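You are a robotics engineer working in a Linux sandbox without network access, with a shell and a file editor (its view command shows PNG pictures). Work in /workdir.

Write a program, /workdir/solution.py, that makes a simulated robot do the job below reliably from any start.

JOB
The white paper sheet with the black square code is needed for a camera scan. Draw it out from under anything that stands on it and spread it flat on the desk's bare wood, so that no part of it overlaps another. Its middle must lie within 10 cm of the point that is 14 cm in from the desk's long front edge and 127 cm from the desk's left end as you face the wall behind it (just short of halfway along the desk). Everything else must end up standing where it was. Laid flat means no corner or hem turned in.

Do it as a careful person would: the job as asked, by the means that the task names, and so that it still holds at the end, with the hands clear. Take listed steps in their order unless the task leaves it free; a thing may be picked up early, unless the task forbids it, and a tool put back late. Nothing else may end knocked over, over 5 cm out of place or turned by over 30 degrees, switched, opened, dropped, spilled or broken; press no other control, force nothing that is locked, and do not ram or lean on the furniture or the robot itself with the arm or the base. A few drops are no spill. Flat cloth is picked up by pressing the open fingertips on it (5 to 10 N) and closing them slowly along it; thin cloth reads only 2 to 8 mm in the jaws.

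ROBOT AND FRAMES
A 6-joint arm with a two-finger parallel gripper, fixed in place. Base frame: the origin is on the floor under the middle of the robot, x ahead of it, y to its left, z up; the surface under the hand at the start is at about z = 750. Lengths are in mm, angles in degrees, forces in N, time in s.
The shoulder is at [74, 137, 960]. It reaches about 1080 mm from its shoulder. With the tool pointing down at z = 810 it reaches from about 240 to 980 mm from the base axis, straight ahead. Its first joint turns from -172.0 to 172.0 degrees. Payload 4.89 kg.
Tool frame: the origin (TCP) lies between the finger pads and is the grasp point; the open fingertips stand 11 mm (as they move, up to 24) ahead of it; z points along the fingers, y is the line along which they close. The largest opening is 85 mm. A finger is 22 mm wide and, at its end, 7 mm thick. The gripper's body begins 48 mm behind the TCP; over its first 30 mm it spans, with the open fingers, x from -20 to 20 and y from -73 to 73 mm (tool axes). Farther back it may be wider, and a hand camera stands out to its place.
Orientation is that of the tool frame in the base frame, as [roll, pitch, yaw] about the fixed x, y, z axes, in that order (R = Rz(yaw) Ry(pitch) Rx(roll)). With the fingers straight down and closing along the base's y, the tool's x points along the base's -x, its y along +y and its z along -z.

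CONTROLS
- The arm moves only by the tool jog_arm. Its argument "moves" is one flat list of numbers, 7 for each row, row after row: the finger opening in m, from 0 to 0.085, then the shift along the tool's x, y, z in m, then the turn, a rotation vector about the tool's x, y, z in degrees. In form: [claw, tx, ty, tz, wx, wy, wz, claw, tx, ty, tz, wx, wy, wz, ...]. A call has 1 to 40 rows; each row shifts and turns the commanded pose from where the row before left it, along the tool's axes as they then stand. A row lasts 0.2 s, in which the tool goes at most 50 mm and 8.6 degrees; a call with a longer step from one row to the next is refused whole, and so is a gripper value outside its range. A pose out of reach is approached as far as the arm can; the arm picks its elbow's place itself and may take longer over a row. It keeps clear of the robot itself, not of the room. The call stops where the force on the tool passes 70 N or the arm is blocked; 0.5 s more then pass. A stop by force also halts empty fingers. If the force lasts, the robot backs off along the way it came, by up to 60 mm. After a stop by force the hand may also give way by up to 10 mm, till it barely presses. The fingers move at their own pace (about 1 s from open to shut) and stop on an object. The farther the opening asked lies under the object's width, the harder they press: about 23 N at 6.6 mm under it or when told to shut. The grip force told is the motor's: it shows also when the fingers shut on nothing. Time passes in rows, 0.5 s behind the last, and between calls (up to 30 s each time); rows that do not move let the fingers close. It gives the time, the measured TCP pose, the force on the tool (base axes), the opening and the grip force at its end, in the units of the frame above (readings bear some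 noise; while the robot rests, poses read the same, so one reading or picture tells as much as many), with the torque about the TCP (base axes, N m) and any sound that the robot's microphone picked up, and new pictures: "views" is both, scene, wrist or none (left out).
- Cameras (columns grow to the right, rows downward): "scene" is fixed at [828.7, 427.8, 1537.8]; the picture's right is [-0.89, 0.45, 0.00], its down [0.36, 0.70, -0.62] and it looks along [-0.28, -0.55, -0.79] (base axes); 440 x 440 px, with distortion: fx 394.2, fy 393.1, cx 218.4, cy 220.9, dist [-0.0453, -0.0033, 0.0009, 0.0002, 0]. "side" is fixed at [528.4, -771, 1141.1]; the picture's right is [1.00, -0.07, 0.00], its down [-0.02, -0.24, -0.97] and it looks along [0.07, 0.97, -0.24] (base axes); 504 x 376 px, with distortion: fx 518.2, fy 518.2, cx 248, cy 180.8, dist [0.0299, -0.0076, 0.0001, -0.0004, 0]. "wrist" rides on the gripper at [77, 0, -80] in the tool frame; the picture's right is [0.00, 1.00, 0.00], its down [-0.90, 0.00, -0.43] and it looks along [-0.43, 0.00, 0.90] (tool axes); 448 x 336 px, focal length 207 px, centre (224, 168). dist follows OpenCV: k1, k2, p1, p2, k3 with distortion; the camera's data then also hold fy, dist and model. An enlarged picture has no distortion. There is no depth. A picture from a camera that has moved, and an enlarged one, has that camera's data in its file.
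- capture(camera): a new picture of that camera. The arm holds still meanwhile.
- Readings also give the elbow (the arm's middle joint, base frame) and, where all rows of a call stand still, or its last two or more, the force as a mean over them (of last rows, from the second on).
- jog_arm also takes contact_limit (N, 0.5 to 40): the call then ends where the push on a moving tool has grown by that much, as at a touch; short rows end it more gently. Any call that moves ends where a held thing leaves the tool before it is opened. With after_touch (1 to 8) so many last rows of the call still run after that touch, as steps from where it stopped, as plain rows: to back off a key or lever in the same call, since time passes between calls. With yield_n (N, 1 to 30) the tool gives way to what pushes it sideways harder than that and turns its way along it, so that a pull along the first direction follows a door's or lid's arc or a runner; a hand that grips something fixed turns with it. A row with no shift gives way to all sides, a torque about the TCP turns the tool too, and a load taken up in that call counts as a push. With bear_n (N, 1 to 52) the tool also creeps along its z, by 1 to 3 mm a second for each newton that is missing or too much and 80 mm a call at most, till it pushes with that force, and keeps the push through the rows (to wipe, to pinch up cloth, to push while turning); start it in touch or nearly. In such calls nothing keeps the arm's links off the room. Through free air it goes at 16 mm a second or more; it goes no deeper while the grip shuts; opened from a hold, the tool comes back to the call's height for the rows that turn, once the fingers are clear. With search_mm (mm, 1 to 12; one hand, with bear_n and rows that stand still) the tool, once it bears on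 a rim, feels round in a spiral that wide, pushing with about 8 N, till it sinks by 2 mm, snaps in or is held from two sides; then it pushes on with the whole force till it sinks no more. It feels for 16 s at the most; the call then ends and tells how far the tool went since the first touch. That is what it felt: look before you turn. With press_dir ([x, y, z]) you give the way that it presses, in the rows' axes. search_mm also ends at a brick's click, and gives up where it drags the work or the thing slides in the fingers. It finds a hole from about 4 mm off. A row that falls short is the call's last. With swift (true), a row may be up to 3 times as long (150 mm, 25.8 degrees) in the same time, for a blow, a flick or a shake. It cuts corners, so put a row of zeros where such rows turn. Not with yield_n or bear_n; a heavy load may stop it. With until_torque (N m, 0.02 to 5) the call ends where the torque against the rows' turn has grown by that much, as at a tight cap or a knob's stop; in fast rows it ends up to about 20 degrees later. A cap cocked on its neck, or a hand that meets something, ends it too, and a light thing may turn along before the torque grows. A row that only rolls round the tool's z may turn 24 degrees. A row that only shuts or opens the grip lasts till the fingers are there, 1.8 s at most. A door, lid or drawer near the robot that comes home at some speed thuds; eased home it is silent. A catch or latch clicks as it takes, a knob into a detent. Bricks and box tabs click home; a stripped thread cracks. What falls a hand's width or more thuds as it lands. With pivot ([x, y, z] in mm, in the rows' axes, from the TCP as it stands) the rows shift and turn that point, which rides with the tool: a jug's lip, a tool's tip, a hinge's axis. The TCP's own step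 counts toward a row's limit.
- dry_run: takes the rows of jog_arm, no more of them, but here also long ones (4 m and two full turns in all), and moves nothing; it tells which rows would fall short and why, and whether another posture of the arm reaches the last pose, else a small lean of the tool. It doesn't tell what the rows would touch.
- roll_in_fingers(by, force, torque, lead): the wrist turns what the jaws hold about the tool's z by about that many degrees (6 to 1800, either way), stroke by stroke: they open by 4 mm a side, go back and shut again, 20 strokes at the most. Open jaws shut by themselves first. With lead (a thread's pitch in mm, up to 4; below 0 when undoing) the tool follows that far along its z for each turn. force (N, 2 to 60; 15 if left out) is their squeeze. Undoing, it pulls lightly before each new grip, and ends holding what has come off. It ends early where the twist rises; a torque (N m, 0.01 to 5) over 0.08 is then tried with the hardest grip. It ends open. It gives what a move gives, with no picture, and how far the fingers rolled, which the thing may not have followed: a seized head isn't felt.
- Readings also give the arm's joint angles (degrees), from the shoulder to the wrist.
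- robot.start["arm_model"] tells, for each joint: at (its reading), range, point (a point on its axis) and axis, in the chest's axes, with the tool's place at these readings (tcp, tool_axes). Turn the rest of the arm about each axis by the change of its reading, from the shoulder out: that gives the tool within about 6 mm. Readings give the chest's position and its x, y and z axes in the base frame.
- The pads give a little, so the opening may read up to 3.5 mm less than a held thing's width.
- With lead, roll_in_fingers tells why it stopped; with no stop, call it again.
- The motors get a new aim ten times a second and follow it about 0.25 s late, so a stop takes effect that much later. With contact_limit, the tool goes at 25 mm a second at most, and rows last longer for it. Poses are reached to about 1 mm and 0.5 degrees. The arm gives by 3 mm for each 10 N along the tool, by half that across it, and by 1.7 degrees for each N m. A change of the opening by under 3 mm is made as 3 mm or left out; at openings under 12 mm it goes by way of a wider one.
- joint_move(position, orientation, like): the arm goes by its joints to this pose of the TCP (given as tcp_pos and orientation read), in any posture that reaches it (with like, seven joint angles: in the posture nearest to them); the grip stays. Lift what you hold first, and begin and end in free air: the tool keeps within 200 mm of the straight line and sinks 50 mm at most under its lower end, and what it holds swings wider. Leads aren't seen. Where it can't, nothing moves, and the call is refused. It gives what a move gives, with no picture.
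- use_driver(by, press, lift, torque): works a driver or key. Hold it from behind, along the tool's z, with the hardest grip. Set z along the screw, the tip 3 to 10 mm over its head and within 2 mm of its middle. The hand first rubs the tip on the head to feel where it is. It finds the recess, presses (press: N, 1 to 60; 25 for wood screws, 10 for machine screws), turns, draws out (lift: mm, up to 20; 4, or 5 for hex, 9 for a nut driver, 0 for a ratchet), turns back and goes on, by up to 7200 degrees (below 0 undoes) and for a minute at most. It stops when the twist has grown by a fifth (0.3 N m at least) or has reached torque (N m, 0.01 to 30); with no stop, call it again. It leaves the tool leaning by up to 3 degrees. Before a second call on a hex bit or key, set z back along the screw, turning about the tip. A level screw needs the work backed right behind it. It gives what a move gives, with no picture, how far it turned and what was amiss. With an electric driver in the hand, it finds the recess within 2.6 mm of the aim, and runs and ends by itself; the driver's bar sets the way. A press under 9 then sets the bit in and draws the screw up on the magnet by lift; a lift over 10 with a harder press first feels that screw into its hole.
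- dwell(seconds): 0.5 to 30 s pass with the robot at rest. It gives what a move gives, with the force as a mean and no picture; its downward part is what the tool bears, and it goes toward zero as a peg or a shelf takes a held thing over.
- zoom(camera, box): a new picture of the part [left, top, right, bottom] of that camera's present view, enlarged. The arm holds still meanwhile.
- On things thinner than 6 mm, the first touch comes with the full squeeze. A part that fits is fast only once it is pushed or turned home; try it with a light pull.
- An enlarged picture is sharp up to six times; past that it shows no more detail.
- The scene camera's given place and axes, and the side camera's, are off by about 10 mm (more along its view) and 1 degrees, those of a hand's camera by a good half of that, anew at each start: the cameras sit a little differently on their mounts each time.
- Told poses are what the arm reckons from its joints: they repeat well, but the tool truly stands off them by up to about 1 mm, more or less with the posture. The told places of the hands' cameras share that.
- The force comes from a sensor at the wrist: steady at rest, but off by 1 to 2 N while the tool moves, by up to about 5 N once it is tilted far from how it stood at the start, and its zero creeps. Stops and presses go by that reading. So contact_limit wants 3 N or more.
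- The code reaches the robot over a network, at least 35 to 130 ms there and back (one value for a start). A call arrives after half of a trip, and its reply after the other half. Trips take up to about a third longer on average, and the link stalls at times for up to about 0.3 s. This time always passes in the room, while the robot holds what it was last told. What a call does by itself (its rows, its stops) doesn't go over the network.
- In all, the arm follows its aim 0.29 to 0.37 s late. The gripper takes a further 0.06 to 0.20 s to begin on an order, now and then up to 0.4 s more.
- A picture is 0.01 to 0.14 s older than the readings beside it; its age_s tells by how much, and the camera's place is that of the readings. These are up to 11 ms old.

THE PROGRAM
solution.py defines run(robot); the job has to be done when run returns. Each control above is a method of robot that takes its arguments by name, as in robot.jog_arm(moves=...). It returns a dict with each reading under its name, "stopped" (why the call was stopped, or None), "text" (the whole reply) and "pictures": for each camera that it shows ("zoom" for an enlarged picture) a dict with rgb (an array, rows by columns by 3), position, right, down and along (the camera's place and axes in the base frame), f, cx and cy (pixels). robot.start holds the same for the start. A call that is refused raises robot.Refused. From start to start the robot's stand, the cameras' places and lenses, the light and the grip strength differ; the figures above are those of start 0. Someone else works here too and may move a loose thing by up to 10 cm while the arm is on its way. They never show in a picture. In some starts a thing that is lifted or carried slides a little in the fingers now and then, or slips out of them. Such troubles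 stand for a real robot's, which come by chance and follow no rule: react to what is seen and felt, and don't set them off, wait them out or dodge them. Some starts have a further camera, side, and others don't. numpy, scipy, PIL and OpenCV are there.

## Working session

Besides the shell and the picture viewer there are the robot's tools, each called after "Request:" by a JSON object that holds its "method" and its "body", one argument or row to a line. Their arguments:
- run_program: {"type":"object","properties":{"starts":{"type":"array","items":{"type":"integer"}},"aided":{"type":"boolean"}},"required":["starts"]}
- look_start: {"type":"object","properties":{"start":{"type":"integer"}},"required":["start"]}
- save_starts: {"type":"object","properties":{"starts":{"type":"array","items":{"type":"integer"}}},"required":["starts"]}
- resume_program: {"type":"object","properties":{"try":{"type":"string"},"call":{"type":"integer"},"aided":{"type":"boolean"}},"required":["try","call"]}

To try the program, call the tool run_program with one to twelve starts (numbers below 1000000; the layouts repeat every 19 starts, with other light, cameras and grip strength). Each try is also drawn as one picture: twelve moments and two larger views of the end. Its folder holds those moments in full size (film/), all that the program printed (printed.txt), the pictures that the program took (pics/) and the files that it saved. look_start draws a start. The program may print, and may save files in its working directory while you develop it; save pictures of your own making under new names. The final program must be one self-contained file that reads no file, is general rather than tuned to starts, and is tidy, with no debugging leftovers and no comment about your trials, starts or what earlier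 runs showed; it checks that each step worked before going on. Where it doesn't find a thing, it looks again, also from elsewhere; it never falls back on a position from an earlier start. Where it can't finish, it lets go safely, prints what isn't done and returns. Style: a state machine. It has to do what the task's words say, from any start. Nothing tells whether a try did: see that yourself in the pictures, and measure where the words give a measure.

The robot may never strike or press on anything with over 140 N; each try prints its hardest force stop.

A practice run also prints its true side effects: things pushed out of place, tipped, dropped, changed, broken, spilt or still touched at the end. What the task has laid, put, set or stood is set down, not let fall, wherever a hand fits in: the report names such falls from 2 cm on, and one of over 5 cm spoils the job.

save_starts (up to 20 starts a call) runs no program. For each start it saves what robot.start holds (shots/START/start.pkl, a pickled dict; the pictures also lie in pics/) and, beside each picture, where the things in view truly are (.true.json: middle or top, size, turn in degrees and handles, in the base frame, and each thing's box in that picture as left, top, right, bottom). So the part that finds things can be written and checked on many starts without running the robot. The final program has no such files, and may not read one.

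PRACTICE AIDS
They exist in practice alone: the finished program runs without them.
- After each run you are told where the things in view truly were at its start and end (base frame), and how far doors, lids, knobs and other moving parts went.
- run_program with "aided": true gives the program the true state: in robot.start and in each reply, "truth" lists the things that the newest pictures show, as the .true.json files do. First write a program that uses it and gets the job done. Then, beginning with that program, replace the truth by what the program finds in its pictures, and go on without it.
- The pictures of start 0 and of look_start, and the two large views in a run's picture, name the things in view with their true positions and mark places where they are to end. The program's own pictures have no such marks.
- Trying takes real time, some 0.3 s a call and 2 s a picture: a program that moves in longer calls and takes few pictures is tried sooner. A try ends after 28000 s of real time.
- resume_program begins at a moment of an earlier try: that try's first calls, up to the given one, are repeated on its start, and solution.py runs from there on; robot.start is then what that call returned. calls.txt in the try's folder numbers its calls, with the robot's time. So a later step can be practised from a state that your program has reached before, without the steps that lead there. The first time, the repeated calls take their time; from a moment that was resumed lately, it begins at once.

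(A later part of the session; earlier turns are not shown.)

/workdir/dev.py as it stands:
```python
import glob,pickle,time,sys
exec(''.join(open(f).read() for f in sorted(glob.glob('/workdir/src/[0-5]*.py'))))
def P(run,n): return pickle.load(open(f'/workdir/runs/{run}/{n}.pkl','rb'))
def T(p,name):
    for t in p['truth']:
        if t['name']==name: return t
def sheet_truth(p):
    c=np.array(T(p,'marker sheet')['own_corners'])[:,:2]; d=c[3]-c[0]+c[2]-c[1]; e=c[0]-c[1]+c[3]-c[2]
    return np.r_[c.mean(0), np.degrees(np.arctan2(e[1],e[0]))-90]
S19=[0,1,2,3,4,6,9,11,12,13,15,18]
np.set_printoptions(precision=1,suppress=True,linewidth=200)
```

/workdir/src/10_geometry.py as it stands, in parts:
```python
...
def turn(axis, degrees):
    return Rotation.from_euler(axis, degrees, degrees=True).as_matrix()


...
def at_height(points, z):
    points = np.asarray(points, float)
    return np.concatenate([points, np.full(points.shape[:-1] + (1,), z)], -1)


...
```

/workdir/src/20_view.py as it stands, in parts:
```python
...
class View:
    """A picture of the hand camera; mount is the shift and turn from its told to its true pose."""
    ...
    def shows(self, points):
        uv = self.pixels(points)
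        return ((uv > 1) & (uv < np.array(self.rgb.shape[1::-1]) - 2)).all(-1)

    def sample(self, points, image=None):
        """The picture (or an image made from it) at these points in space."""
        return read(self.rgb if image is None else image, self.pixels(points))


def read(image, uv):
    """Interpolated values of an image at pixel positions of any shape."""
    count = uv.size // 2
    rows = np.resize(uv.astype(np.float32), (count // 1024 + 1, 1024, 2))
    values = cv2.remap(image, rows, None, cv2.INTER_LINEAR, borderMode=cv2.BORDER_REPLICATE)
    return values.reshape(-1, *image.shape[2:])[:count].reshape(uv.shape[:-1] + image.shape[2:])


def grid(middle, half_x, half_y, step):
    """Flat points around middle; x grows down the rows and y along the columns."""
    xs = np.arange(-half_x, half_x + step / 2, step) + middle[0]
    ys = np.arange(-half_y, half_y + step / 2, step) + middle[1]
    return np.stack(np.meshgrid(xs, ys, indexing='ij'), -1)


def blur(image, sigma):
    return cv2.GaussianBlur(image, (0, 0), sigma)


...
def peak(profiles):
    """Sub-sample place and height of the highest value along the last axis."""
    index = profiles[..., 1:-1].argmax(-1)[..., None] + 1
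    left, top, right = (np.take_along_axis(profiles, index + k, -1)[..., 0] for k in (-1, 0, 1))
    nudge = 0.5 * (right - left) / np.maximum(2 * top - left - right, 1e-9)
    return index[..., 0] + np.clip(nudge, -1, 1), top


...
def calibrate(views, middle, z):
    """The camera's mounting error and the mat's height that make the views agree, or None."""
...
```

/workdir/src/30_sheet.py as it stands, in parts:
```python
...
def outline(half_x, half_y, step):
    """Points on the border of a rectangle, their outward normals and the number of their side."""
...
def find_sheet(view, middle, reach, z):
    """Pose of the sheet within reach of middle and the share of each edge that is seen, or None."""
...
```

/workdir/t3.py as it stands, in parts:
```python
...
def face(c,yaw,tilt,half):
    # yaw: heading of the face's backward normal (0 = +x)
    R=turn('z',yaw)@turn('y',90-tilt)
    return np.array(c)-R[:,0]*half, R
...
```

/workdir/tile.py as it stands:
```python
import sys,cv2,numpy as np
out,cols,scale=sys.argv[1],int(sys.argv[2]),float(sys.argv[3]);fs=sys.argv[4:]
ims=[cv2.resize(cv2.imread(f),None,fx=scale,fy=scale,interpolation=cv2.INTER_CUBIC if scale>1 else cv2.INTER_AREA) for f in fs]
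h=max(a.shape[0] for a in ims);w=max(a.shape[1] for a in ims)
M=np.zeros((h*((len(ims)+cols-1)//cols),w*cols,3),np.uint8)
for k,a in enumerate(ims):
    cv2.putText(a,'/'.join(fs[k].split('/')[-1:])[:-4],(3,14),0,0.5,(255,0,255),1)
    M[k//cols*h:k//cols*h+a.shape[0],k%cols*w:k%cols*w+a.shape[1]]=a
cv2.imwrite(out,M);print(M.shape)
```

View /workdir/pics/t.png

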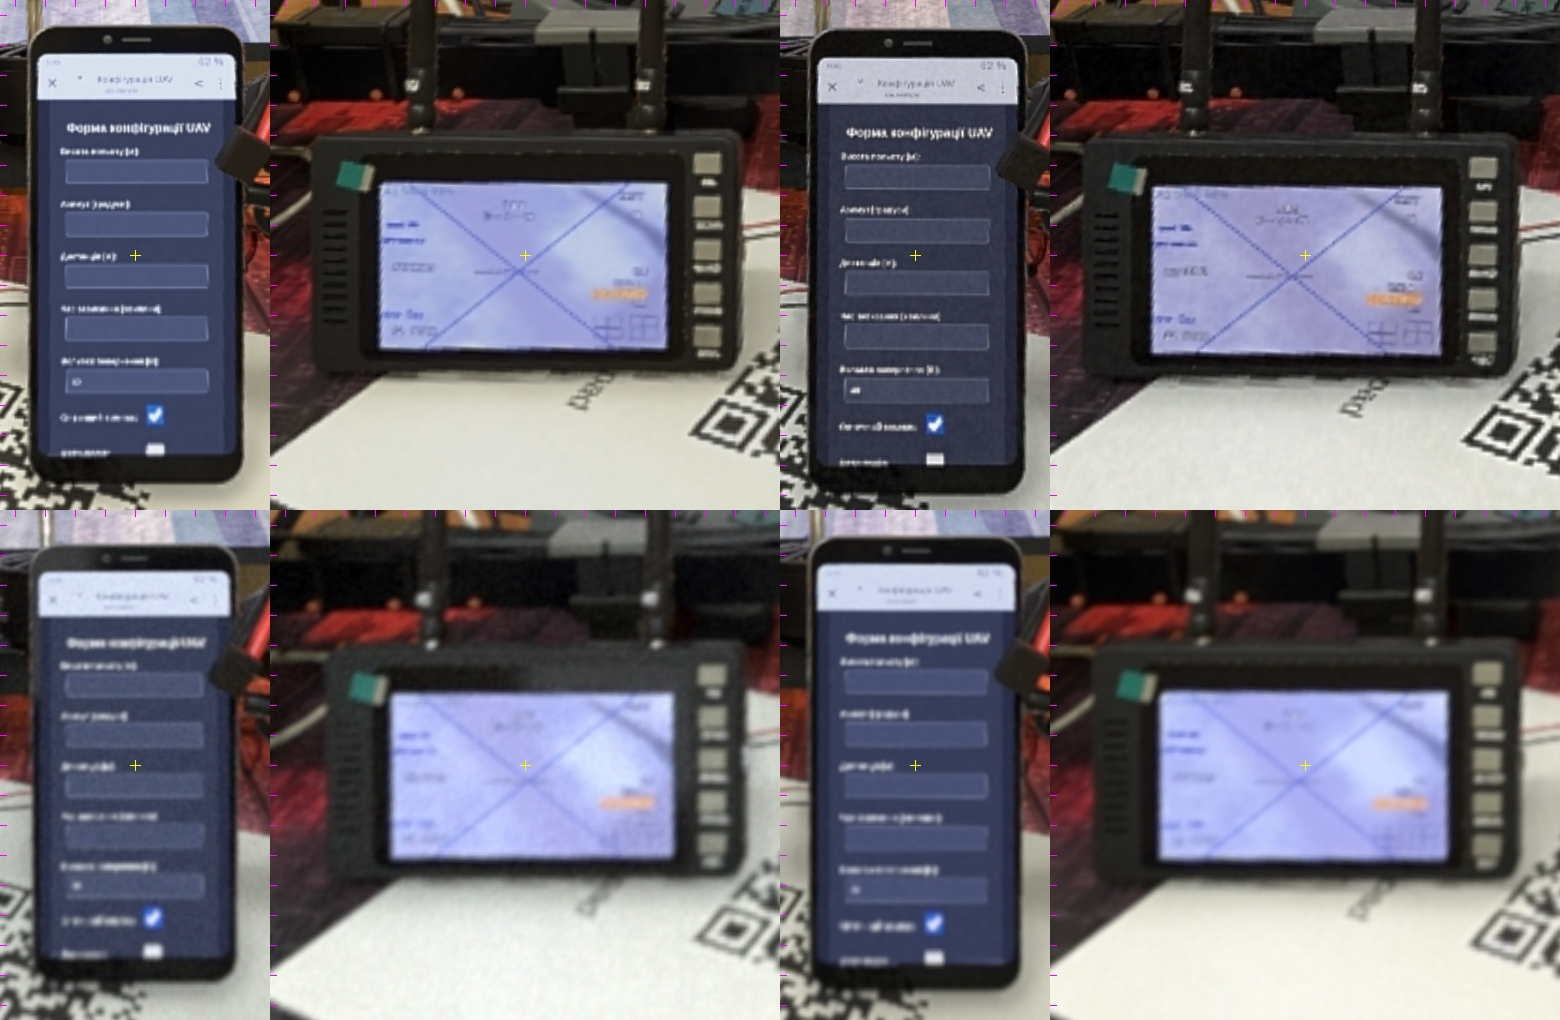

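```bash
cd /workdir && cat > src/40_panels.py <<'E'
# ------------------------------------------------------------------ the phone and the receiver

class Panel:
    """A device that leans back on its stand; its pose is that of its middle, yaw 0 facing the robot.

    lit lists the rectangles (left-right middle, up-down middle, half width, half height, brightness)
    of its face that shine, each drawn over the ones before; the first is the whole screen.
    """

    def __init__(self, name, size, tilt, lit):
        self.name, self.size, self.tilt, self.lit = name, np.array(size, float), tilt, lit
        self.axes = turn('y', 90 - tilt)
        self.middle_height = abs(self.axes[2]) @ self.size / 2

    def offsets(self, yaw, spots):
        """From the device's middle to spots (left, up) of its face."""
        local = np.insert(np.asarray(spots, float), 0, -self.size[0] / 2, axis=-1)
        return local @ (turn('z', yaw) @ self.axes).T

    def points(self, pose, z, spots):
        return np.r_[pose[:2], z + self.middle_height] + self.offsets(pose[2], spots)

    def brightness(self, spots):
        values = np.zeros(len(spots))
        for left, up, half_width, half_height, value in self.lit:
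            values[(abs(spots - [left, up]) < [half_width, half_height]).all(1)] = value
        return values

    def borders(self, step):
        """Spots on the borders of the lit rectangles and the directions in which it gets darker."""
        parts = [outline(*lit[2:4], step) for lit in self.lit]
        spots = np.concatenate([part[0] + lit[:2] for part, lit in zip(parts, self.lit)])
        return spots, np.concatenate([part[1] for part in parts])


PHONE = Panel('phone', (8, 72, 152), 77, [(0, 0.5, 32.5, 67, 0.35), (0, 59.75, 32.5, 7.75, 1.0)])
RECEIVER = Panel('receiver', (15, 141, 79), 73, [(0.5, -3.5, 48, 28, 1.0)])


def find_panel(view, panel, middle, reach, z):
    """Pose of a device that stands on height z within reach of middle, or None."""
    blue = blur(view.rgb[..., 2], 0.8)
    border, normals = panel.borders(12.0)
    spots = np.concatenate([border + 2.2 * normals, border - 4 * normals,
                            grid(panel.lit[0][:2], *np.array(panel.lit[0][2:4]) - 10, 16).reshape(-1, 2)])
    pattern = panel.brightness(spots)
    pattern = (pattern - pattern.mean()) / np.linalg.norm(pattern - pattern.mean())
    middles = at_height(grid(middle, reach, reach, 3.0).reshape(-1, 2), z + panel.middle_height)
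    best = (-np.inf,)
    for yaw in range(-48, 49, 8):
        values = view.sample(middles[:, None] + panel.offsets(yaw, spots), blue)
        scores = values @ pattern / np.sqrt(len(spots) * (values.var(1) + 400))
        if scores.max() > best[0]:
            best = scores.max(), np.r_[middles[scores.argmax(), :2], yaw]
    pose = best[1]
    border, normals = panel.borders(3.0)
    for span in (6.0, 4.0, 2.5, 2.5):
        steps = np.linspace(-span, span, 25)
        probes = border[:, None] + normals[:, None] * steps[:, None]
        inner, outer = (view.sample(panel.points(pose, z, probes + side * normals[:, None]), blue)
                        for side in (-1.2, 1.2))
        index, fall = peak(inner - outer)
        edge = panel.points(pose, z, border + normals * np.interp(index, np.arange(25), steps)[:, None])
        seen = (fall > 12) & view.shows(edge)
        if seen.mean() < 0.5:
            return None
        rays = edge - view.eye

        def misfit(trial):
            axes = turn('z', trial[2]) @ panel.axes
            eye, ways = (view.eye - panel.points(trial, z, (0, 0))) @ axes, rays @ axes
            return (((eye - ways * eye[0] / ways[:, :1])[:, 1:] - border) * normals).sum(1)
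        pose = least_squares(lambda trial: misfit(trial)[seen], pose, loss='cauchy', f_scale=span / 4).x
    colours = view.sample(panel.points(pose, z, spots))
    screen = np.median(colours[panel.brightness(spots) > 0], axis=0)
    likeness = np.corrcoef(colours[:, 2], pattern)[0, 1]
    support = (seen & (abs(misfit(pose)) < 2.0)).mean()
    if DEBUG: print(f'[{likeness:.2f} {support:.2f} {screen[2]/screen[0]:.2f}]', end='')
    return pose if likeness > 0.7 and support > 0.6 and screen[2] > 1.05 * screen[0] else None

E
sed -i 's/^import glob,pickle,time,sys/import glob,pickle,time,sys\nDEBUG=False/' dev.py
cat > t4.py <<'E'
from dev import *
import dev
dev.DEBUG=True
cal=pickle.load(open('cal19.pkl','rb'))
for panel,name,views in [(PHONE,'phone',['c0','f0','f1','f2','f3']),(RECEIVER,'video receiver',['c0','c2','c3','f0','f1'])]:
  for s in S19:
    run=f'019_start{s}'; t=T(P(run,'c0'),name); tr=np.r_[t['centre'][:2],t['yaw']+90]; t0=time.time()
    print(s,end=' ')
    for n in views:
        r=find_panel(View(P(run,n),cal[s][0]),panel,tr[:2]+[31,-40],120,cal[s][1]); print(None if r is None else r-tr,end=' ')
    print(round(time.time()-t0,1))
E
python3 t4.py
```

```text
0 [0.98 0.96 1.64][ 0.1 -0.2  0.3] [0.97 0.96 1.63][-0.1 -0.2 -0.4] [0.98 0.97 1.66][ 0.7 -0.4 -0.3] [0.99 0.98 1.61][ 0.  -0.3  0.5] [0.99 0.98 1.63][-1.  -0.3  0. ] 3.1
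1 [0.97 0.92 1.64][-1.1 -0.3 -0.2] [0.93 0.91 1.71][-1.  -0.1 -1. ] [0.98 0.97 1.72][ 0.5  0.5 -0.3] [0.98 0.97 1.72][ 0.7  0.7 -0. ] [0.97 0.96 1.76][0.4 0.7 0.2] 3.4
2 [0.96 0.91 1.41][ 0.2 -1.3 -0.7] [0.92 0.86 1.46][ 0.1 -1.6 -1.5] [0.95 0.89 1.45][ 0.2 -1.1 -2.5] [0.97 0.93 1.52][ 2.3 -0.9 -0.6] [0.96 0.92 1.52][ 2.4 -0.8 -0.1] 3.0
3 [0.97 0.87 1.62][-1.3 -1.7 -0.6] [0.95 0.87 1.58][-1.6 -2.  -1.7] [0.97 0.92 1.62][ 0.9 -1.1 -0.1] [0.98 0.93 1.64][ 1.6 -1.2 -0.4] [0.98 0.93 1.61][ 1.7 -1.3  0.2] 2.8
4 [0.98 0.97 1.38][-2.7 -0.1 -0.4] [0.97 0.96 1.40][-3.1 -0.  -0.9] [0.99 0.97 1.41][-3.9  0.3 -1.1] [0.98 0.97 1.42][-4.8 -0.3 -0.7] [0.98 0.97 1.42][-5.4 -0.4 -0.3] 2.8
6 [0.97 0.95 1.70][-1.9  0.2 -0.3] [0.93 0.84 1.63][-1.8  0.2 -1.1] [0.96 0.94 1.76][-0.3 -0.2  1.4] [0.97 0.97 1.64][ 0.2 -0.2  0.6] [0.96 0.97 1.62][-0.4 -0.2  0.5] 2.9
9 [0.95 0.82 1.51][-0.3 -0.2 -1. ] [0.87 0.72 1.48][-0.2 -0.4 -1.5] [0.91 0.65 1.53][-2.9  1.4 -1.7] [0.91 0.54 1.51]None [0.88 0.56 1.50]None 3.2
11 [0.98 0.96 1.57][-0.3 -0.9 -0.1] [0.95 0.95 1.48][-0.5 -0.9 -1.1] [0.97 0.97 1.55][-0.5 -0.6 -0.2] [0.98 0.97 1.59][-0.4 -0.5  0.1] [0.98 0.97 1.59][-0.7 -0.6  0. ] 2.8
12 [0.98 0.96 1.56][0.6 1.1 0.2] [0.96 0.96 1.56][ 0.4  1.1 -0.3] [0.98 0.97 1.56][0.9 0.5 0.6] [0.99 0.97 1.53][0.2 0.4 0.5] [0.99 0.97 1.56][-0.7  0.3  0.2] 2.7
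13 [0.97 0.97 1.58][-0.3  0.4 -0. ] [0.94 0.91 1.62][-0.3  0.2 -0.8] [0.97 0.96 1.60][-0.8 -0.  -0.4] [0.98 0.97 1.62][-0.6 -0.1 -0.1] [0.97 0.98 1.63][-1.2 -0.1  0.2] 2.7
15 [0.98 0.95 1.95][-1.4 -1.5 -0.4] [0.96 0.95 1.81][-1.3 -1.6 -1.1] [0.98 0.97 1.82][-0.7 -2.  -0.9] [0.98 0.98 1.82][-1.  -1.7 -0.1] [0.98 0.97 1.82][-1.4 -1.9 -0.2] 2.6
18 [0.96 0.92 1.45][-1.6  1.5 -1.2] [0.92 0.86 1.58][-1.6  1.4 -1.9] [0.90 0.73 1.51][-5.6  2.6 -4.2] [0.96 0.95 1.51][0.2 0.7 0. ] [0.94 0.93 1.53][-0.1  0.8 -0. ] 2.7
0 [0.99 1.00 1.43][ 0.3 -0.  -0.2] [1.00 1.00 1.37][ 0.4  0.3 -0.4] [1.00 1.00 1.36][-0.1  0.2 -0.3] [1.00 1.00 1.37][ 0.2  0.1 -0. ] [1.00 1.00 1.39][ 0.5  0.5 -0.1] 1.4
1 [0.99 1.00 1.54][ 0.3 -1.1 -0.7] [0.99 1.00 1.52][ 1.1 -0.1 -1. ] [0.99 1.00 1.50][ 0.6 -0.6 -0.2] [0.99 1.00 1.51][ 0.5 -0.7 -0.9] [0.99 1.00 1.52][ 0.5 -0.1 -1. ] 1.3
2 [0.99 0.97 1.36][ 2.6 -2.3 -0.8] [0.99 1.00 1.33][ 2.7 -2.4 -1.1] [0.99 1.00 1.33][ 2.1 -2.4 -0.5] [0.99 1.00 1.34][ 2.4 -2.2 -0.5] [0.99 1.00 1.33][ 2.9 -2.  -1. ] 1.4
3 [0.99 1.00 1.47][ 0.8 -2.7 -1.5] [0.99 1.00 1.45][ 0.6 -2.6 -2.6] [0.99 1.00 1.44][ 0.3 -2.3 -1.1] [0.99 1.00 1.45][ 0.8 -2.4 -1.6] [0.99 0.99 1.44][ 0.8 -2.1 -2.2] 1.4
4 [0.99 1.00 1.29][-2.   0.5 -0.4] [0.99 1.00 1.28][-1.6  1.4 -0.6] [0.99 1.00 1.28][-2.3  0.8 -0.3] [0.99 1.00 1.28][-2.   0.9 -0.7] [0.99 1.00 1.28][-2.9  1.2 -0.5] 1.4
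6 [0.99 1.00 1.52][-1.3 -0.5 -0.2] [0.99 1.00 1.51][-1.  -0.5 -0.4] [0.99 1.00 1.50][-1.  -0.8  0. ] [0.99 1.00 1.51][-1.1 -0.6 -0.2] [0.99 1.00 1.51][-0.1 -0.4 -0.2] 1.3
9 [0.99 1.00 1.39][ 1.7 -2.4 -0.6] [0.99 1.00 1.39][ 1.5 -2.6 -1.6] [0.99 0.97 1.37][ 1.4 -2.8 -0.2] [1.00 1.00 1.36][ 1.6 -2.5 -0.6] [0.99 1.00 1.39][ 1.7 -2.  -1.4] 1.3
11 [0.99 1.00 1.42][ 0.5 -1.2 -0.5] [0.99 1.00 1.39][ 0.7 -0.9 -0.6] [0.99 1.00 1.41][ 0.4 -1.1 -0.3] [0.99 1.00 1.40][ 0.6 -1.  -0.4] [0.99 1.00 1.40][-0.  -0.7 -0.6] 1.3
12 [0.99 1.00 1.41][ 0.5  1.2 -0.2] [0.99 1.00 1.39][ 1.   1.5 -0.2] [0.99 1.00 1.39][ 0.4  1.1 -0.1] [0.99 1.00 1.39][ 0.9  1.5 -0.1] [0.99 1.00 1.39][ 0.7  0.8 -0.3] 1.4
13 [0.99 1.00 1.45][ 0.3  0.4 -0.1] [1.00 1.00 1.42][ 0.5 -0.1 -0.2] [0.99 1.00 1.40][ 0.2  0.4 -0.3] [0.99 1.00 1.41][ 0.5  0.3 -0. ] [1.00 1.00 1.42][-0.2 -0.  -0.3] 1.3
15 [0.99 1.00 1.66][-0.1 -1.9 -0.6] [0.99 1.00 1.63][ 0.4 -1.6 -1. ] [0.99 1.00 1.63][-0.1 -1.3 -0.3] [0.99 1.00 1.62][ 0.1 -1.5 -0.6] [0.99 1.00 1.64][-0.7 -2.4 -1.1] 1.3
18 [0.99 1.00 1.36][-0.1  0.5 -0.5] [0.99 1.00 1.36][-0.4  1.  -0.8] [0.99 1.00 1.34][-0.7  1.3 -0.2] [1.00 1.00 1.33][-0.1  1.1 -0.1] [0.99 1.00 1.30][-1.1  0.6 -1.1] 1.3
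```

```bash
cd /workdir && cat > t5.py <<'E'
from dev import *
cal=pickle.load(open('cal19.pkl','rb'))
ims=[]
for s,n in [(9,'f1'),(9,'f2'),(18,'f1'),(2,'f1')]:
    run=f'019_start{s}'; p=P(run,n); t=T(p,'phone'); v=View(p,cal[s][0]); tr=np.r_[t['centre'][:2],t['yaw']+90]
    g=grid((0,0),50,90,1/3.).transpose(1,0,2)[::-1,::-1]
    im=v.sample(PHONE.points(tr,753,g))
    b=(im[...,2]-im[...,0])*2+100
    ims.append(np.vstack([im,np.dstack([b]*3)]).clip(0,255).astype(np.uint8))
cv2.imwrite('pics/t.png',np.hstack(ims)[...,::-1])
E
python3 t5.py
```

```text
(no output)
```

View /workdir/pics/t.png

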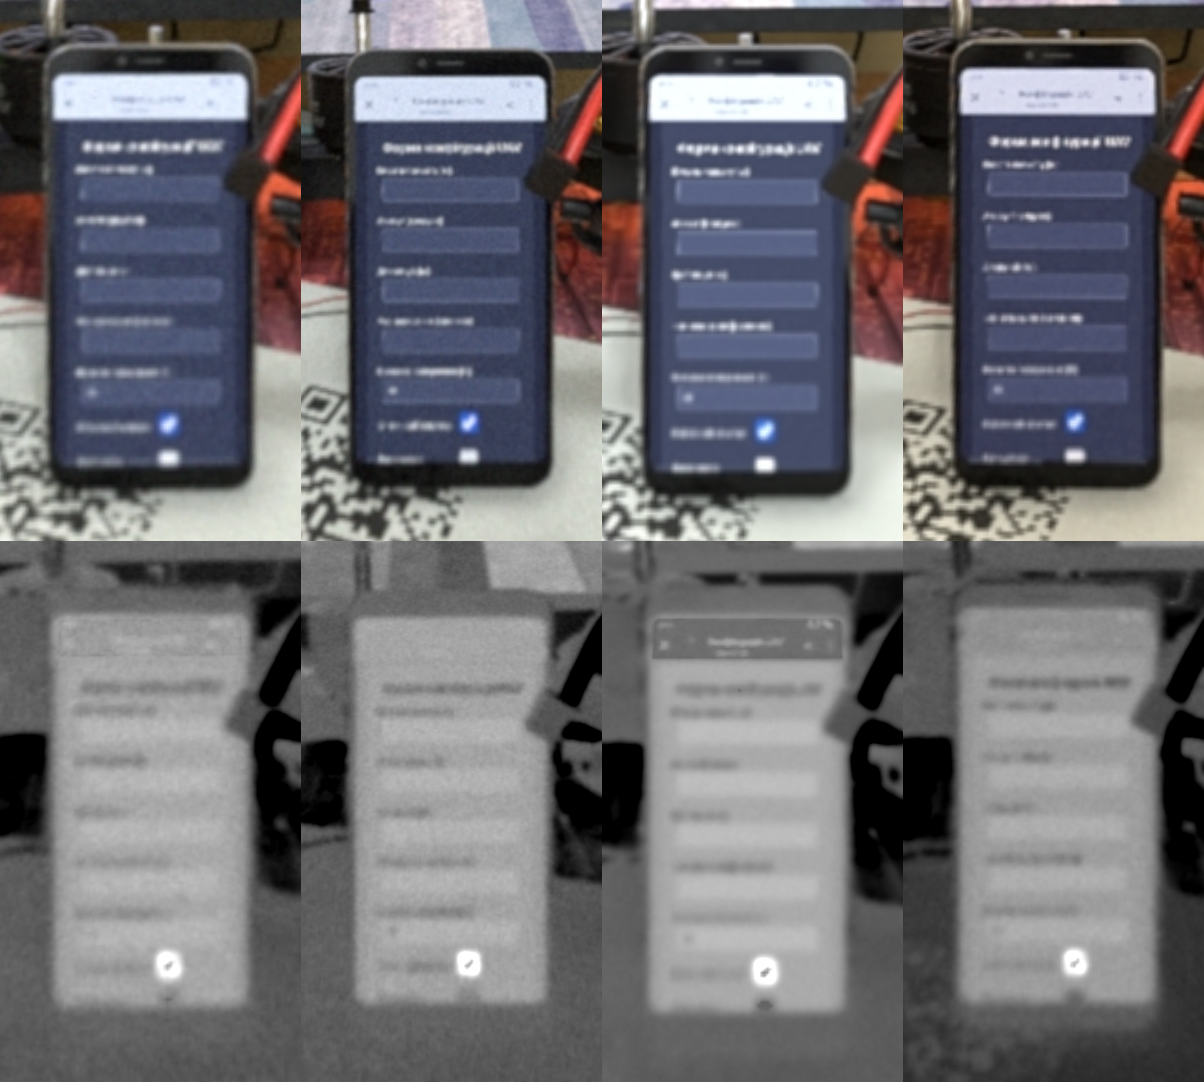

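```bash
cd /workdir && python3 - <<'E'
s=open('src/40_panels.py').read()
s=s.replace("""    blue = blur(view.rgb[..., 2], 0.8)
""","""    red, _, blue = np.moveaxis(blur(view.rgb, 0.8), -1, 0)
    glow = blue + 2 * np.maximum(blue - red, 0)
""")
s=s.replace("panel.offsets(yaw, spots), blue)","panel.offsets(yaw, spots), glow)")
s=s.replace("normals[:, None]), blue)","normals[:, None]), glow)")
s=s.replace("67, 0.35)","67, 0.55)")
open('src/40_panels.py','w').write(s)
E
python3 t4.py | head -12
```

```text
0 [0.93 0.96 1.64][ 0.1 -0.2  0.2] [0.91 0.96 1.63][-0.1 -0.2 -0.4] [0.95 0.97 1.64][ 0.8 -0.4 -0.3] [0.96 0.98 1.62][ 0.1 -0.4  0.5] [0.96 0.98 1.63][-1.  -0.3 -0. ] 2.4
1 [0.91 0.91 1.64][-1.1 -0.3 -0.1] [0.86 0.92 1.70][-1.  -0.2 -0.9] [0.91 0.97 1.71][ 0.4  0.5 -0.1] [0.94 0.97 1.72][ 0.7  0.7 -0. ] [0.91 0.96 1.76][0.4 0.7 0.1] 2.5
2 [0.89 0.91 1.40][ 0.3 -1.4 -0.6] [0.85 0.91 1.46][ 0.1 -1.8 -1.5] [0.89 0.97 1.37][ 2.3 -1.4 -0.5] [0.90 0.94 1.60][ 2.5 -0.9 -0.5] [0.89 0.93 1.51][ 2.4 -0.7 -0.1] 2.5
3 [0.90 0.87 1.62][-1.3 -1.7 -0.6] [0.88 0.88 1.58][-1.6 -2.  -1.7] [0.92 0.82 1.62][ 0.9 -1.2 -0.1] [0.93 0.92 1.68][ 1.8 -1.3 -0.5] [0.93 0.93 1.62][ 1.7 -1.3  0.2] 2.5
4 [0.92 0.97 1.39][-2.7 -0.  -0.5] [0.90 0.97 1.40][-3.1  0.  -1.1] [0.92 0.97 1.40][-3.8  0.3 -1.1] [0.93 0.97 1.43][-4.7 -0.3 -0.6] [0.92 0.98 1.42][-5.3 -0.4 -0.3] 2.7
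6 [0.89 0.95 1.69][-1.8  0.2 -0.2] [0.86 0.96 1.63][-1.8 -0.1 -1. ] [0.89 0.96 1.66][-0.2  0.   0.2] [0.91 0.97 1.66][ 0.  -0.1  0.5] [0.89 0.98 1.57][-0.5 -0.2  0.3] 2.6
9 [0.86 0.86 1.52][-0.2 -0.4 -0.4] [0.80 0.76 1.52][-0.2 -0.9 -1.6] [0.86 0.89 1.50][ 2.9 -0.1  0.7] [0.84 0.62 1.50][3.8 0.2 0.7] [0.82 0.62 1.49][4.  0.2 0.2] 2.6
11 [0.91 0.97 1.57][-0.3 -0.9 -0.1] [0.87 0.96 1.48][-0.5 -1.  -0.9] [0.90 0.97 1.54][-0.5 -0.6 -0. ] [0.92 0.97 1.59][-0.4 -0.6  0.1] [0.93 0.98 1.59][-0.8 -0.7 -0. ] 2.5
12 [0.92 0.97 1.56][0.6 1.1 0.2] [0.89 0.97 1.56][ 0.4  1.  -0.3] [0.92 0.97 1.56][1.  0.5 0.6] [0.94 0.97 1.55][0.3 0.4 0.5] [0.93 0.97 1.56][-0.7  0.3  0.1] 2.6
13 [0.90 0.97 1.59][-0.2  0.5  0.1] [0.87 0.97 1.61][-0.3 -0.  -0.6] [0.91 0.97 1.62][-0.8 -0.  -0.4] [0.92 0.97 1.62][-0.7 -0.1 -0.2] [0.91 0.98 1.63][-1.3 -0.   0.1] 2.6
15 [0.91 0.96 1.95][-1.4 -1.4 -0.4] [0.89 0.97 1.80][-1.3 -1.6 -0.9] [0.90 0.90 1.80][-2.9 -1.9 -0.7] [0.93 0.97 1.82][-1.  -1.6 -0.1] [0.93 0.98 1.82][-1.4 -1.9 -0.2] 2.6
18 [0.87 0.93 1.44][-1.6  1.3 -0.9] [0.86 0.95 1.58][-1.5  1.2 -1.9] [0.88 0.84 1.48][-0.5  1.6  0.3] [0.89 0.95 1.49][ 0.1  0.7 -0. ] [0.87 0.76 1.49][-0.1  0.9 -0.2] 2.5
```

```bash
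cd /workdir && python3 - <<'E'
s=open('src/40_panels.py').read()
a=s.index("    pose = best[1]\n")
s=s[:a]+'''    fit = np.r_[best[1], z]
    border, normals = panel.borders(3.0)
    for span in (6.0, 4.0, 2.5, 2.5):
        steps = np.linspace(-span, span, 25)
        probes = border[:, None] + normals[:, None] * steps[:, None]
        inner, outer = (view.sample(panel.points(fit, fit[3], probes + side * normals[:, None]), glow)
                        for side in (-1.2, 1.2))
        index, fall = peak(inner - outer)
        edge = panel.points(fit, fit[3], border + normals * np.interp(index, np.arange(25), steps)[:, None])
        seen = (fall > 12) & view.shows(edge)
        if seen.mean() < 0.5:
            return None

        def misfit(trial):
            axes = turn('z', trial[2]) @ panel.axes
            eye, rays = (view.eye - panel.points(trial, trial[3], (0, 0))) @ axes, (edge - view.eye) @ axes
            return (((eye - rays * eye[0] / rays[:, :1])[:, 1:] - border) * normals).sum(1)
        fit = least_squares(lambda trial: np.r_[misfit(trial)[seen], np.full(20, (trial[3] - z) / 6)],
                            fit, loss='cauchy', f_scale=span / 4).x
    colours = view.sample(panel.points(fit, fit[3], spots))
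    screen = np.median(colours[panel.brightness(spots) > 0], axis=0)
    likeness = np.corrcoef(colours[:, 2], pattern)[0, 1]
    support = (seen & (abs(misfit(fit)) < 2.0)).mean()
    if DEBUG: print(f'[{likeness:.2f} {support:.2f} {fit[3]-z:.1f}]', end='')
    return fit[:3] if likeness > 0.7 and support > 0.6 and screen[2] > 1.05 * screen[0] else None

'''
open('src/40_panels.py','w').write(s)
E
cat > t6.py <<'E'
from dev import *
import dev
cal={}
for s in S19:
    run=f'019_start{s}'; t=T(P(run,'c0'),'phone'); tr=np.r_[t['centre'][:2],t['yaw']+90]; sh=sheet_truth(P(run,'s0'))
    print(s)
    for names in (['c0','c1','c2','c3','f0'],['c0','c1','c2','c3','f0','f1'],['s0','c0','c1','c2','c3','f0','f1']):
        vs=[View(P(run,n),np.zeros(6)) for n in names]
        c=calibrate(vs,sh[:2]-[30,0],750)
        if len(names)==6: cal[s]=c
        print('   ',c[0],round(c[1],1),end=' ')
        for n in ['f1','f2','f3']:
            dev.DEBUG=n=='f3'
            r=find_panel(View(P(run,n),c[0]),PHONE,tr[:2]+[3,-4],20,c[1]); print(None if r is None else r-tr,end=' ')
        r=find_sheet(View(P(run,'c0'),c[0]),sh[:2]+[10,-20],60,c[1]); print(None if r is None else r[0]-sh)
pickle.dump(cal,open('cal19b.pkl','wb'))
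E
python3 t6.py
```

```text
0
    [-7.8  2.7 -5.6  0.2  0.5  0. ] 752.7 [ 1.  -0.4 -0.4] [-0.5 -0.3  0.4] [0.96 0.98 0.5][-1.4 -0.3  0.2] [-1.5 -0.5  0.1]
    [-7.7  2.7 -5.3  0.2  0.5  0.1] 752.7 [ 1.2 -0.5 -0.4] [-0.3 -0.4  0.3] [0.96 0.98 0.3][-1.1 -0.4  0.1] [-1.4 -0.5  0.1]
    [-7.9  2.9 -5.   0.2  0.5  0. ] 752.6 [ 1.4 -0.4 -0.3] [-0.2 -0.3  0.5] [0.96 0.98 0.1][-1.  -0.3  0.2] [-1.3 -0.5  0.1]
1
    [ 2.6 -2.8 -3.3  0.5  0.5  0.6] 753.1 [3.1 0.5 0.1] [2.  0.7 0.2] [0.95 0.98 -1.8][1.3 0.7 0.3] [ 0.1 -0.5  0. ]
    [ 3.1 -3.4 -3.   0.4  0.4  0.6] 753.1 [ 3.4  0.3 -0. ] [2.4 0.4 0.2] [0.94 0.98 -1.6][1.7 0.3 0.2] [ 0.  -0.4  0. ]
    [ 3.4 -3.3 -2.6  0.4  0.4  0.6] 753.0 [ 3.7  0.2 -0.2] [ 2.7  0.2 -0. ] [0.95 0.97 -1.9][2.  0.2 0.1] [ 0.2 -0.4 -0. ]
2
    [ 6.   4.3 -0.3  0.7  0.5  0.3] 753.3 [ 5.4 -1.4 -0.1] [ 4.2 -0.9 -0.1] [0.93 0.97 -1.7][ 3.4 -0.7  0.2] [ 1.8 -1.3 -0.1]
    [ 6.3  4.4 -0.2  0.8  0.4  0.3] 753.4 [ 5.5 -1.5 -0.2] [ 4.2 -1.1 -0.2] [0.93 0.97 -1.9][ 3.4 -0.9  0. ] [ 1.9 -1.2 -0.2]
    [ 5.9  4.6 -0.7  0.8  0.5  0.2] 753.4 [ 5.3 -1.3  0.2] [ 3.8 -0.8  0. ] [0.93 0.97 -1.6][ 3.  -0.6  0.3] [ 1.7 -1.3 -0.1]
3
    [ 0.   5.4 -6.5  0.3 -0.3  0.1] 752.6 [ 4.7 -1.2  0.1] [ 3.5 -1.3 -0.3] [0.95 0.97 -1.8][ 2.7 -1.4  0.2] [ 0.8 -1.2 -0.1]
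    [ 0.5  5.4 -6.3  0.2 -0.4  0.2] 752.6 [ 4.8 -1.4 -0. ] [ 3.6 -1.6 -0.4] [0.95 0.97 -1.9][ 2.9 -1.7  0.1] [ 0.8 -1.1 -0.1]
    [ 0.1  5.5 -7.2  0.3 -0.3  0.1] 752.6 [ 4.2 -1.2  0.3] [ 2.9 -1.4 -0.1] [0.95 0.97 -1.4][ 2.2 -1.4  0.3] [ 0.6 -1.2 -0. ]
4
    [  0.    0.1 -11.4   0.6   0.    0.4] 753.2 [-1.9  0.3 -0.8] [-3.5 -0.3 -0.3] [0.93 0.98 -0.7][-4.7 -0.4 -0.1] [-4.  -0.2 -0.1]
    [  0.   -1.2 -10.8   0.5   0.    0.2] 752.8 [-1.   0.4 -0.4] [-2.6 -0.3  0.1] [0.93 0.98 0.2][-3.8 -0.5  0.2] [-3.9  0.   0.1]
    [  0.2  -1.3 -10.8   0.5   0.    0.3] 752.8 [-1.1  0.3 -0.5] [-2.6 -0.4 -0. ] [0.93 0.98 0.2][-3.8 -0.6  0.1] [-3.9 -0.   0. ]
6
    [  2.5  -6.5 -17.    0.1   0.7  -0.1] 752.2 [2.3 0.  0.4] [ 1.5 -0.2  0.7] [0.92 0.97 -1.3][ 0.3 -0.2  0.3] [-1.7 -0.1  0.2]
    [  2.6  -5.8 -17.7   0.2   0.7   0. ] 752.6 [ 1.5 -0.1  0.1] [ 0.7 -0.2  0.4] [0.92 0.97 -1.7][-0.6 -0.2 -0. ] [-1.9 -0.2  0.2]
    [  2.8  -5.9 -17.7   0.2   0.7   0.1] 752.6 [ 1.5 -0.2 -0.1] [ 0.6 -0.3  0.2] [0.92 0.97 -1.7][-0.6 -0.3 -0.2] [-1.9 -0.3  0.1]
9
    [ 3.9 -1.4 -7.1 -0.1  0.2 -0.1] 752.1 [ 7.1 -0.2  0.7] [6.7 0.2 0.8] [0.89 0.97 -2.9][5.6 0.1 0.8] [ 2.1 -0.4  0.3]
    [ 4.7 -1.2 -7.5 -0.1  0.1 -0. ] 752.4 [ 6.6 -0.5  0.5] [ 6.2 -0.3  0.6] [0.89 0.97 -3.0][ 5.1 -0.4  0.7] [ 2.  -0.4  0.2]
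    [ 4.5 -1.4 -8.4 -0.1  0.2 -0. ] 752.4 [ 6.  -0.5  0.5] [ 5.6 -0.2  0.7] [0.89 0.97 -2.4][ 4.5 -0.3  0.6] [ 1.7 -0.4  0.2]
11
    [-0.8  2.2  4.2  0.5 -0.1  0.2] 752.5 [ 1.4 -0.6  0.1] [ 0.4 -0.6  0.2] [0.93 0.98 -0.3][-0.6 -0.7 -0. ] [-1.1 -1.  -0.1]
    [-0.7  1.4  4.8  0.4 -0.1  0.1] 752.2 [ 2.1 -0.6  0.3] [ 1.2 -0.7  0.4] [0.93 0.98 0.0][ 0.2 -0.8  0.2] [-0.9 -0.8 -0.1]
    [-0.8  1.5  4.6  0.5 -0.   0.1] 752.2 [ 1.9 -0.5  0.4] [ 1.  -0.6  0.5] [0.93 0.98 0.1][ 0.1 -0.7  0.2] [-1.  -0.9 -0. ]
12
    [ 2.1 -1.5 -4.1 -0.1  0.3 -1. ] 753.1 [2.3 0.5 0.7] [0.9 0.4 0.6] [0.94 0.97 -0.2][-0.5  0.3  0.1] [-0.7  0.7  0.2]
    [ 1.5 -1.7 -4.1 -0.1  0.4 -1. ] 753.1 [2.4 0.7 0.8] [0.9 0.7 0.7] [0.94 0.97 -0.1][-0.4  0.6  0.2] [-0.7  0.6  0.2]
    [ 2.  -1.6 -3.1 -0.1  0.3 -0.9] 753.1 [3.  0.5 0.5] [1.7 0.4 0.4] [0.94 0.97 -0.7][ 0.3  0.3 -0. ] [-0.3  0.7  0.1]
13
    [-5.2 -5.6 -8.6 -0.  -0.6  0.5] 753.3 [ 0.9 -0.1  0. ] [ 0.2 -0.1 -0.1] [0.92 0.98 -0.6][-0.8 -0.1 -0. ] [-1.6  0.2  0.1]
    [-5.6 -6.3 -8.  -0.1 -0.5  0.4] 753.0 [1.6 0.2 0.5] [0.9 0.1 0.2] [0.92 0.98 -0.2][-0.1  0.2  0.3] [-1.6  0.3  0.2]
    [-5.4 -6.  -7.3 -0.  -0.6  0.4] 753.0 [2.  0.1 0.3] [1.3 0.  0.1] [0.92 0.98 -0.7][0.3 0.1 0.2] [-1.3  0.3  0.1]
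15
    [-1.8  4.4 -0.6  0.3  0.5  0. ] 753.5 [ 2.1 -2.1 -0.3] [ 0.3 -1.7  0.1] [0.94 0.98 -1.0][-0.8 -1.9 -0.2] [-1.1 -1.4 -0. ]
    [-2.7  3.7  0.   0.3  0.6 -0.1] 753.1 [ 2.8 -1.6  0.2] [ 1.1 -1.1  0.6] [0.94 0.98 -0.5][-0.  -1.3  0.2] [-1.1 -1.4  0.1]
    [-2.6  3.7 -0.   0.3  0.6 -0.1] 753.1 [ 2.7 -1.6  0.1] [ 1.  -1.2  0.5] [0.94 0.98 -0.5][-0.1 -1.3  0.1] [-1.  -1.4  0.1]
18
    [-4.6  4.5 -2.9 -0.5  0.1 -0.3] 752.7 [ 3.   1.6 -0.3] [ 1.8  0.6 -0.1] [0.91 0.97 -2.1][ 1.   0.8 -0.2] [-0.7  1.5  0.1]
    [-4.8  4.  -2.8 -0.6  0.1 -0.4] 752.5 [ 3.3  1.7 -0. ] [2.  0.7 0.2] [0.90 0.97 -1.6][ 1.3  0.9 -0. ] [-0.8  1.5  0.2]
    [-4.6  3.9 -3.1 -0.6  0.1 -0.3] 752.5 [ 3.   1.6 -0.2] [1.8 0.6 0. ] [0.90 0.97 -1.4][ 1.1  0.7 -0.2] [-0.9  1.5  0.2]
```

```bash
cd /workdir && for r in 012 015 016; do echo == $r; cut -c1-260 runs/${r}_start0/printed.txt | tail -22; done; sed -n '/^def run/,$p' runs/012_start0/solution.py; python3 tile.py pics/t.png 4 1 runs/015_start0/p0.png runs/015_start0/p2.png runs/015_start0/p6.png runs/015_start0/p8.png runs/016_start0/p1.png runs/016_start0/p3.png runs/016_start0/p6.png runs/016_start0/p7.png
```

```text
== 012
go 54.7 [758.2, 72.8, 801.3] [179.5, 0.0, -179.5] F [0.5, 0.0, -0.5] M [-0.02, 0.09, -0.01] op 0.0 16.5
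STOP stopped in row 8: the force on the tool changed by as much as was asked; the commanded pose now lies on the row's line, as far along as the tool got
go 56.9 [758.1, 72.3, 774.6] [179.6, -0.1, -179.6] F [0.1, -0.3, 1.5] M [0.04, 0.01, -0.02] op 0.0 16.9
grip 58.3 [758.3, 72.3, 774.5] [179.6, 0.0, -179.6] F [-3.2, -0.2, 11.8] M [0.04, 0.05, -0.02] op 0.0 16.6
 60.9 [735.1, 71.8, 774.6] [179.6, 0.4, -179.6] F [4.5, 0.3, 10.3] M [0.01, 0.0, -0.05] op 0.0 16.6
   T marker sheet {'centre': [829.0, 69.0, 753.0], 'top_z': 757.0, 'own_corners': [[829.0, 251.0, 753.0], [659.0, 8.0, 757.0], [830.0, -112.0, 753.0], [1001.0, 131.0, 753.0]], 'lies_open': 1.0}
   T video receiver {'centre': [874.0, 172.0, 793.0], 'yaw': -101.0, 'tilt': 73}
   T black jumper wire {'centre': [921.0, 63.0, 754.0], 'top_z': 754.0}
 63.4 [711.1, 72.1, 774.4] [179.8, 0.4, -179.8] F [5.4, 0.8, 13.7] M [0.02, 0.06, -0.07] op 0.0 16.5
   T marker sheet {'centre': [805.0, 66.0, 753.0], 'top_z': 760.0, 'own_corners': [[811.0, 248.0, 753.0], [632.0, 11.0, 755.0], [799.0, -116.0, 753.0], [979.0, 120.0, 753.0]], 'lies_open': 1.0}
   T video receiver {'centre': [854.0, 166.0, 793.0], 'yaw': -103.0, 'tilt': 73}
   T black jumper wire {'centre': [896.0, 56.0, 754.0], 'top_z': 754.0}
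 66.0 [685.4, 71.5, 774.7] [179.8, 0.4, -179.8] F [4.6, -0.1, 12.1] M [0.09, -0.01, -0.04] op 0.0 16.7
   T marker sheet {'centre': [780.0, 62.0, 753.0], 'top_z': 759.0, 'own_corners': [[792.0, 244.0, 753.0], [605.0, 13.0, 755.0], [767.0, -119.0, 752.0], [955.0, 111.0, 753.0]], 'lies_open': 1.0}
   T video receiver {'centre': [832.0, 161.0, 793.0], 'yaw': -105.0, 'tilt': 73}
   T black jumper wire {'centre': [870.0, 50.0, 754.0], 'top_z': 754.0}
go 67.0 [682.6, 71.7, 798.2] [-179.9, -0.2, -179.8] F [-0.2, -0.1, -0.2] M [0.0, -0.03, 0.0] op 0.0 16.8
go 69.0 [720.4, 59.6, 999.7] [179.9, -5.0, 179.9] F [-0.6, 0.1, -0.4] M [0.0, -0.07, -0.01] op 85.1 0.0
go 70.7 [860.8, 60.2, 999.8] [179.9, -10.4, 179.9] F [-1.1, -0.6, -0.2] M [0.09, -0.16, -0.01] op 85.1 0.0
   T marker sheet {'centre': [779.0, 62.0, 752.0], 'top_z': 754.0, 'own_corners': [[792.0, 243.0, 753.0], [604.0, 14.0, 750.0], [766.0, -119.0, 752.0], [954.0, 111.0, 753.0]], 'lies_open': 1.0}
   T video receiver {'centre': [831.0, 161.0, 793.0], 'yaw': -105.0, 'tilt': 73}
   T black jumper wire {'centre': [870.0, 49.0, 754.0], 'top_z': 754.0}
== 015
go 72.8 [889.0, 49.8, 950.3] [-179.8, 0.0, 175.2] F [-0.3, -0.3, -0.1] M [0.04, -0.05, 0.01] op 20.0 0.1
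go 75.1 [890.6, 50.4, 810.4] [-179.8, 0.0, 175.2] F [0.4, -0.4, 0.6] M [0.06, 0.06, 0.01] op 20.0 0.0
go 76.3 [885.4, 66.4, 789.7] [179.7, 0.2, 174.7] F [0.6, -0.6, 0.2] M [0.09, 0.08, 0.0] op 20.0 0.1
STOP stopped in row 8: the force on the tool changed by as much as was asked; the commanded pose now lies on the row's line, as far along as the tool got
go 78.7 [885.1, 66.4, 778.4] [179.7, 0.2, 174.7] F [0.3, 0.3, 0.8] M [-0.04, 0.04, 0.01] op 20.0 0.0
sh 80.0 [885.1, 66.4, 778.3] [179.7, 0.3, 174.7] F [0.1, 0.3, 2.1] M [-0.03, 0.05, 0.01] op 20.0 0.1
sh 81.6 [895.0, 67.3, 778.1] [179.8, 0.1, 174.6] F [-4.1, -1.6, 5.3] M [0.01, 0.01, -0.01] op 20.0 0.1
      [('marke', [779.0, 62.0, 752.0], None), ('red j', [889.0, 45.0, 754.0], None), ('black', [879.0, 51.0, 754.0], None), ('video', [831.0, 161.0, 793.0], -105.0)]
sh 83.2 [905.2, 68.3, 778.3] [179.7, 0.1, 174.6] F [-3.6, -1.3, 4.2] M [0.0, 0.05, -0.01] op 20.0 0.1
      [('marke', [779.0, 62.0, 752.0], None), ('red j', [899.0, 47.0, 754.0], None), ('black', [889.0, 52.0, 754.0], None), ('video', [831.0, 161.0, 793.0], -105.0)]
sh 84.8 [915.4, 68.9, 778.3] [179.7, 0.1, 174.6] F [-2.0, -0.3, 2.6] M [-0.02, 0.05, 0.0] op 20.0 0.1
      [('marke', [779.0, 62.0, 752.0], None), ('red j', [908.0, 48.0, 754.0], None), ('black', [899.0, 53.0, 754.0], None), ('video', [831.0, 161.0, 793.0], -105.0)]
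sh 86.4 [925.3, 70.5, 778.2] [179.7, 0.1, 174.7] F [-3.4, 0.0, 4.2] M [-0.02, 0.13, -0.02] op 20.0 0.0
      [('marke', [779.0, 62.0, 752.0], None), ('red j', [917.0, 50.0, 754.0], None), ('black', [909.0, 54.0, 754.0], None), ('video', [832.0, 161.0, 793.0], -105.0)]
sh 87.9 [935.5, 71.4, 778.5] [179.7, 0.1, 174.7] F [-1.6, 0.1, 1.9] M [-0.02, 0.03, -0.01] op 20.0 0.1
      [('marke', [779.0, 62.0, 752.0], None), ('red j', [927.0, 51.0, 754.0], None), ('black', [919.0, 55.0, 754.0], None), ('video', [832.0, 161.0, 793.0], -105.0)]
sh 89.5 [946.1, 72.4, 778.5] [179.7, 0.2, 174.7] F [-0.8, -0.1, 0.6] M [0.0, -0.02, -0.02] op 20.0 0.0
      [('marke', [779.0, 62.0, 752.0], None), ('red j', [937.0, 52.0, 754.0], None), ('black', [930.0, 56.0, 754.0], None), ('video', [832.0, 161.0, 793.0], -105.0)]
go 90.5 [946.1, 72.4, 787.0] [179.7, 0.2, 174.7] F [0.2, -0.4, -0.5] M [0.04, 0.02, -0.02] op 20.0 0.1
go 91.8 [900.4, 41.2, 830.5] [-179.8, -0.1, -179.9] F [0.8, 3.6, -0.4] M [-0.14, 0.09, 0.07] op 19.2 0.1
go 93.6 [879.4, 38.4, 1000.0] [179.8, 0.1, 179.9] F [0.0, 0.3, -0.5] M [-0.05, 0.0, -0.01] op 85.1 0.1
== 016
 91.5 [954.6, 76.3, 778.8] [179.9, 7.9, 177.1] F [0.0, -0.4, 1.2] M [-0.04, 0.14, -0.01] op 20.0 0.1
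      [('marke', [779.0, 62.0, 752.0], None), ('black', [940.0, 59.0, 754.0], None), ('red j', [940.0, 53.0, 754.0], None), ('video', [832.0, 161.0, 793.0], -105.0, 73), ('aisle', [856.0, -106.0, 857.0], None)]
 93.9 [969.0, 81.3, 779.1] [-179.8, 18.0, -177.9] F [0.5, -0.1, 3.0] M [-0.1, 0.25, -0.03] op 20.0 0.2
      [('marke', [779.0, 62.0, 752.0], None), ('black', [957.0, 65.0, 754.0], None), ('red j', [957.0, 57.0, 754.0], None), ('video', [832.0, 161.0, 793.0], -105.0, 73)]
 96.1 [982.8, 86.0, 779.4] [-179.9, 27.0, -174.0] F [1.4, 0.6, 1.9] M [-0.17, 0.32, -0.06] op 20.0 0.2
      [('marke', [779.0, 62.0, 752.0], None), ('black', [974.0, 69.0, 754.0], None), ('red j', [973.0, 61.0, 754.0], None), ('video', [832.0, 161.0, 793.0], -105.0, 73)]
 98.1 [995.5, 90.8, 778.9] [179.9, 34.1, -171.1] F [1.6, 0.5, 3.4] M [-0.21, 0.5, -0.07] op 20.0 0.1
      [('marke', [779.0, 62.0, 752.0], None), ('black', [990.0, 75.0, 754.0], None), ('red j', [988.0, 64.0, 754.0], None), ('video', [832.0, 161.0, 793.0], -105.0, 73)]
go 99.0 [996.6, 90.1, 784.1] [179.9, 34.2, -171.2] F [3.0, 1.1, 0.7] M [-0.18, 0.44, -0.07] op 20.0 0.0
go 100.7 [939.5, 75.6, 800.3] [180.0, 5.2, 177.3] F [0.7, 0.0, -0.2] M [0.01, 0.11, 0.01] op 20.0 0.0
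go 103.4 [916.4, 74.5, 959.6] [-179.9, -0.3, 179.8] F [0.6, -0.2, -0.5] M [0.02, 0.09, 0.0] op 20.0 0.1
go 105.3 [879.9, 60.3, 1000.2] [179.9, 4.8, 179.7] F [0.4, 0.0, -0.6] M [0.0, 0.07, -0.02] op 84.7 0.0
      [('marke', [779.0, 62.0, 752.0], None), ('aisle', [856.0, -106.0, 857.0], None), ('video', [832.0, 161.0, 793.0], -105.0, 73)]
def run(robot):
    a = Arm(robot)
    stroke(a, [858, 108], [[-30, 12], [-32, 13]], 22); a.shot('p0')
    stroke(a, [758, 72], [[-25, 0], [-25, 0], [-25, 0]], 12)
    a.go([720, 60, 1000], att(0, -5), claw=85); pic = a.shot('p1')
    a.go([860, 60, 1000], att(0, -10)); pic = a.shot('p2')
    r = robot.zoom(camera='wrist', box=box_at(pic, np.array([880, 75, 753.]), 2.5)); tru(r, N); cv2.imwrite('p3.png', r['pictures']['zoom']['rgb'][..., ::-1])
(672, 1792, 3)
```

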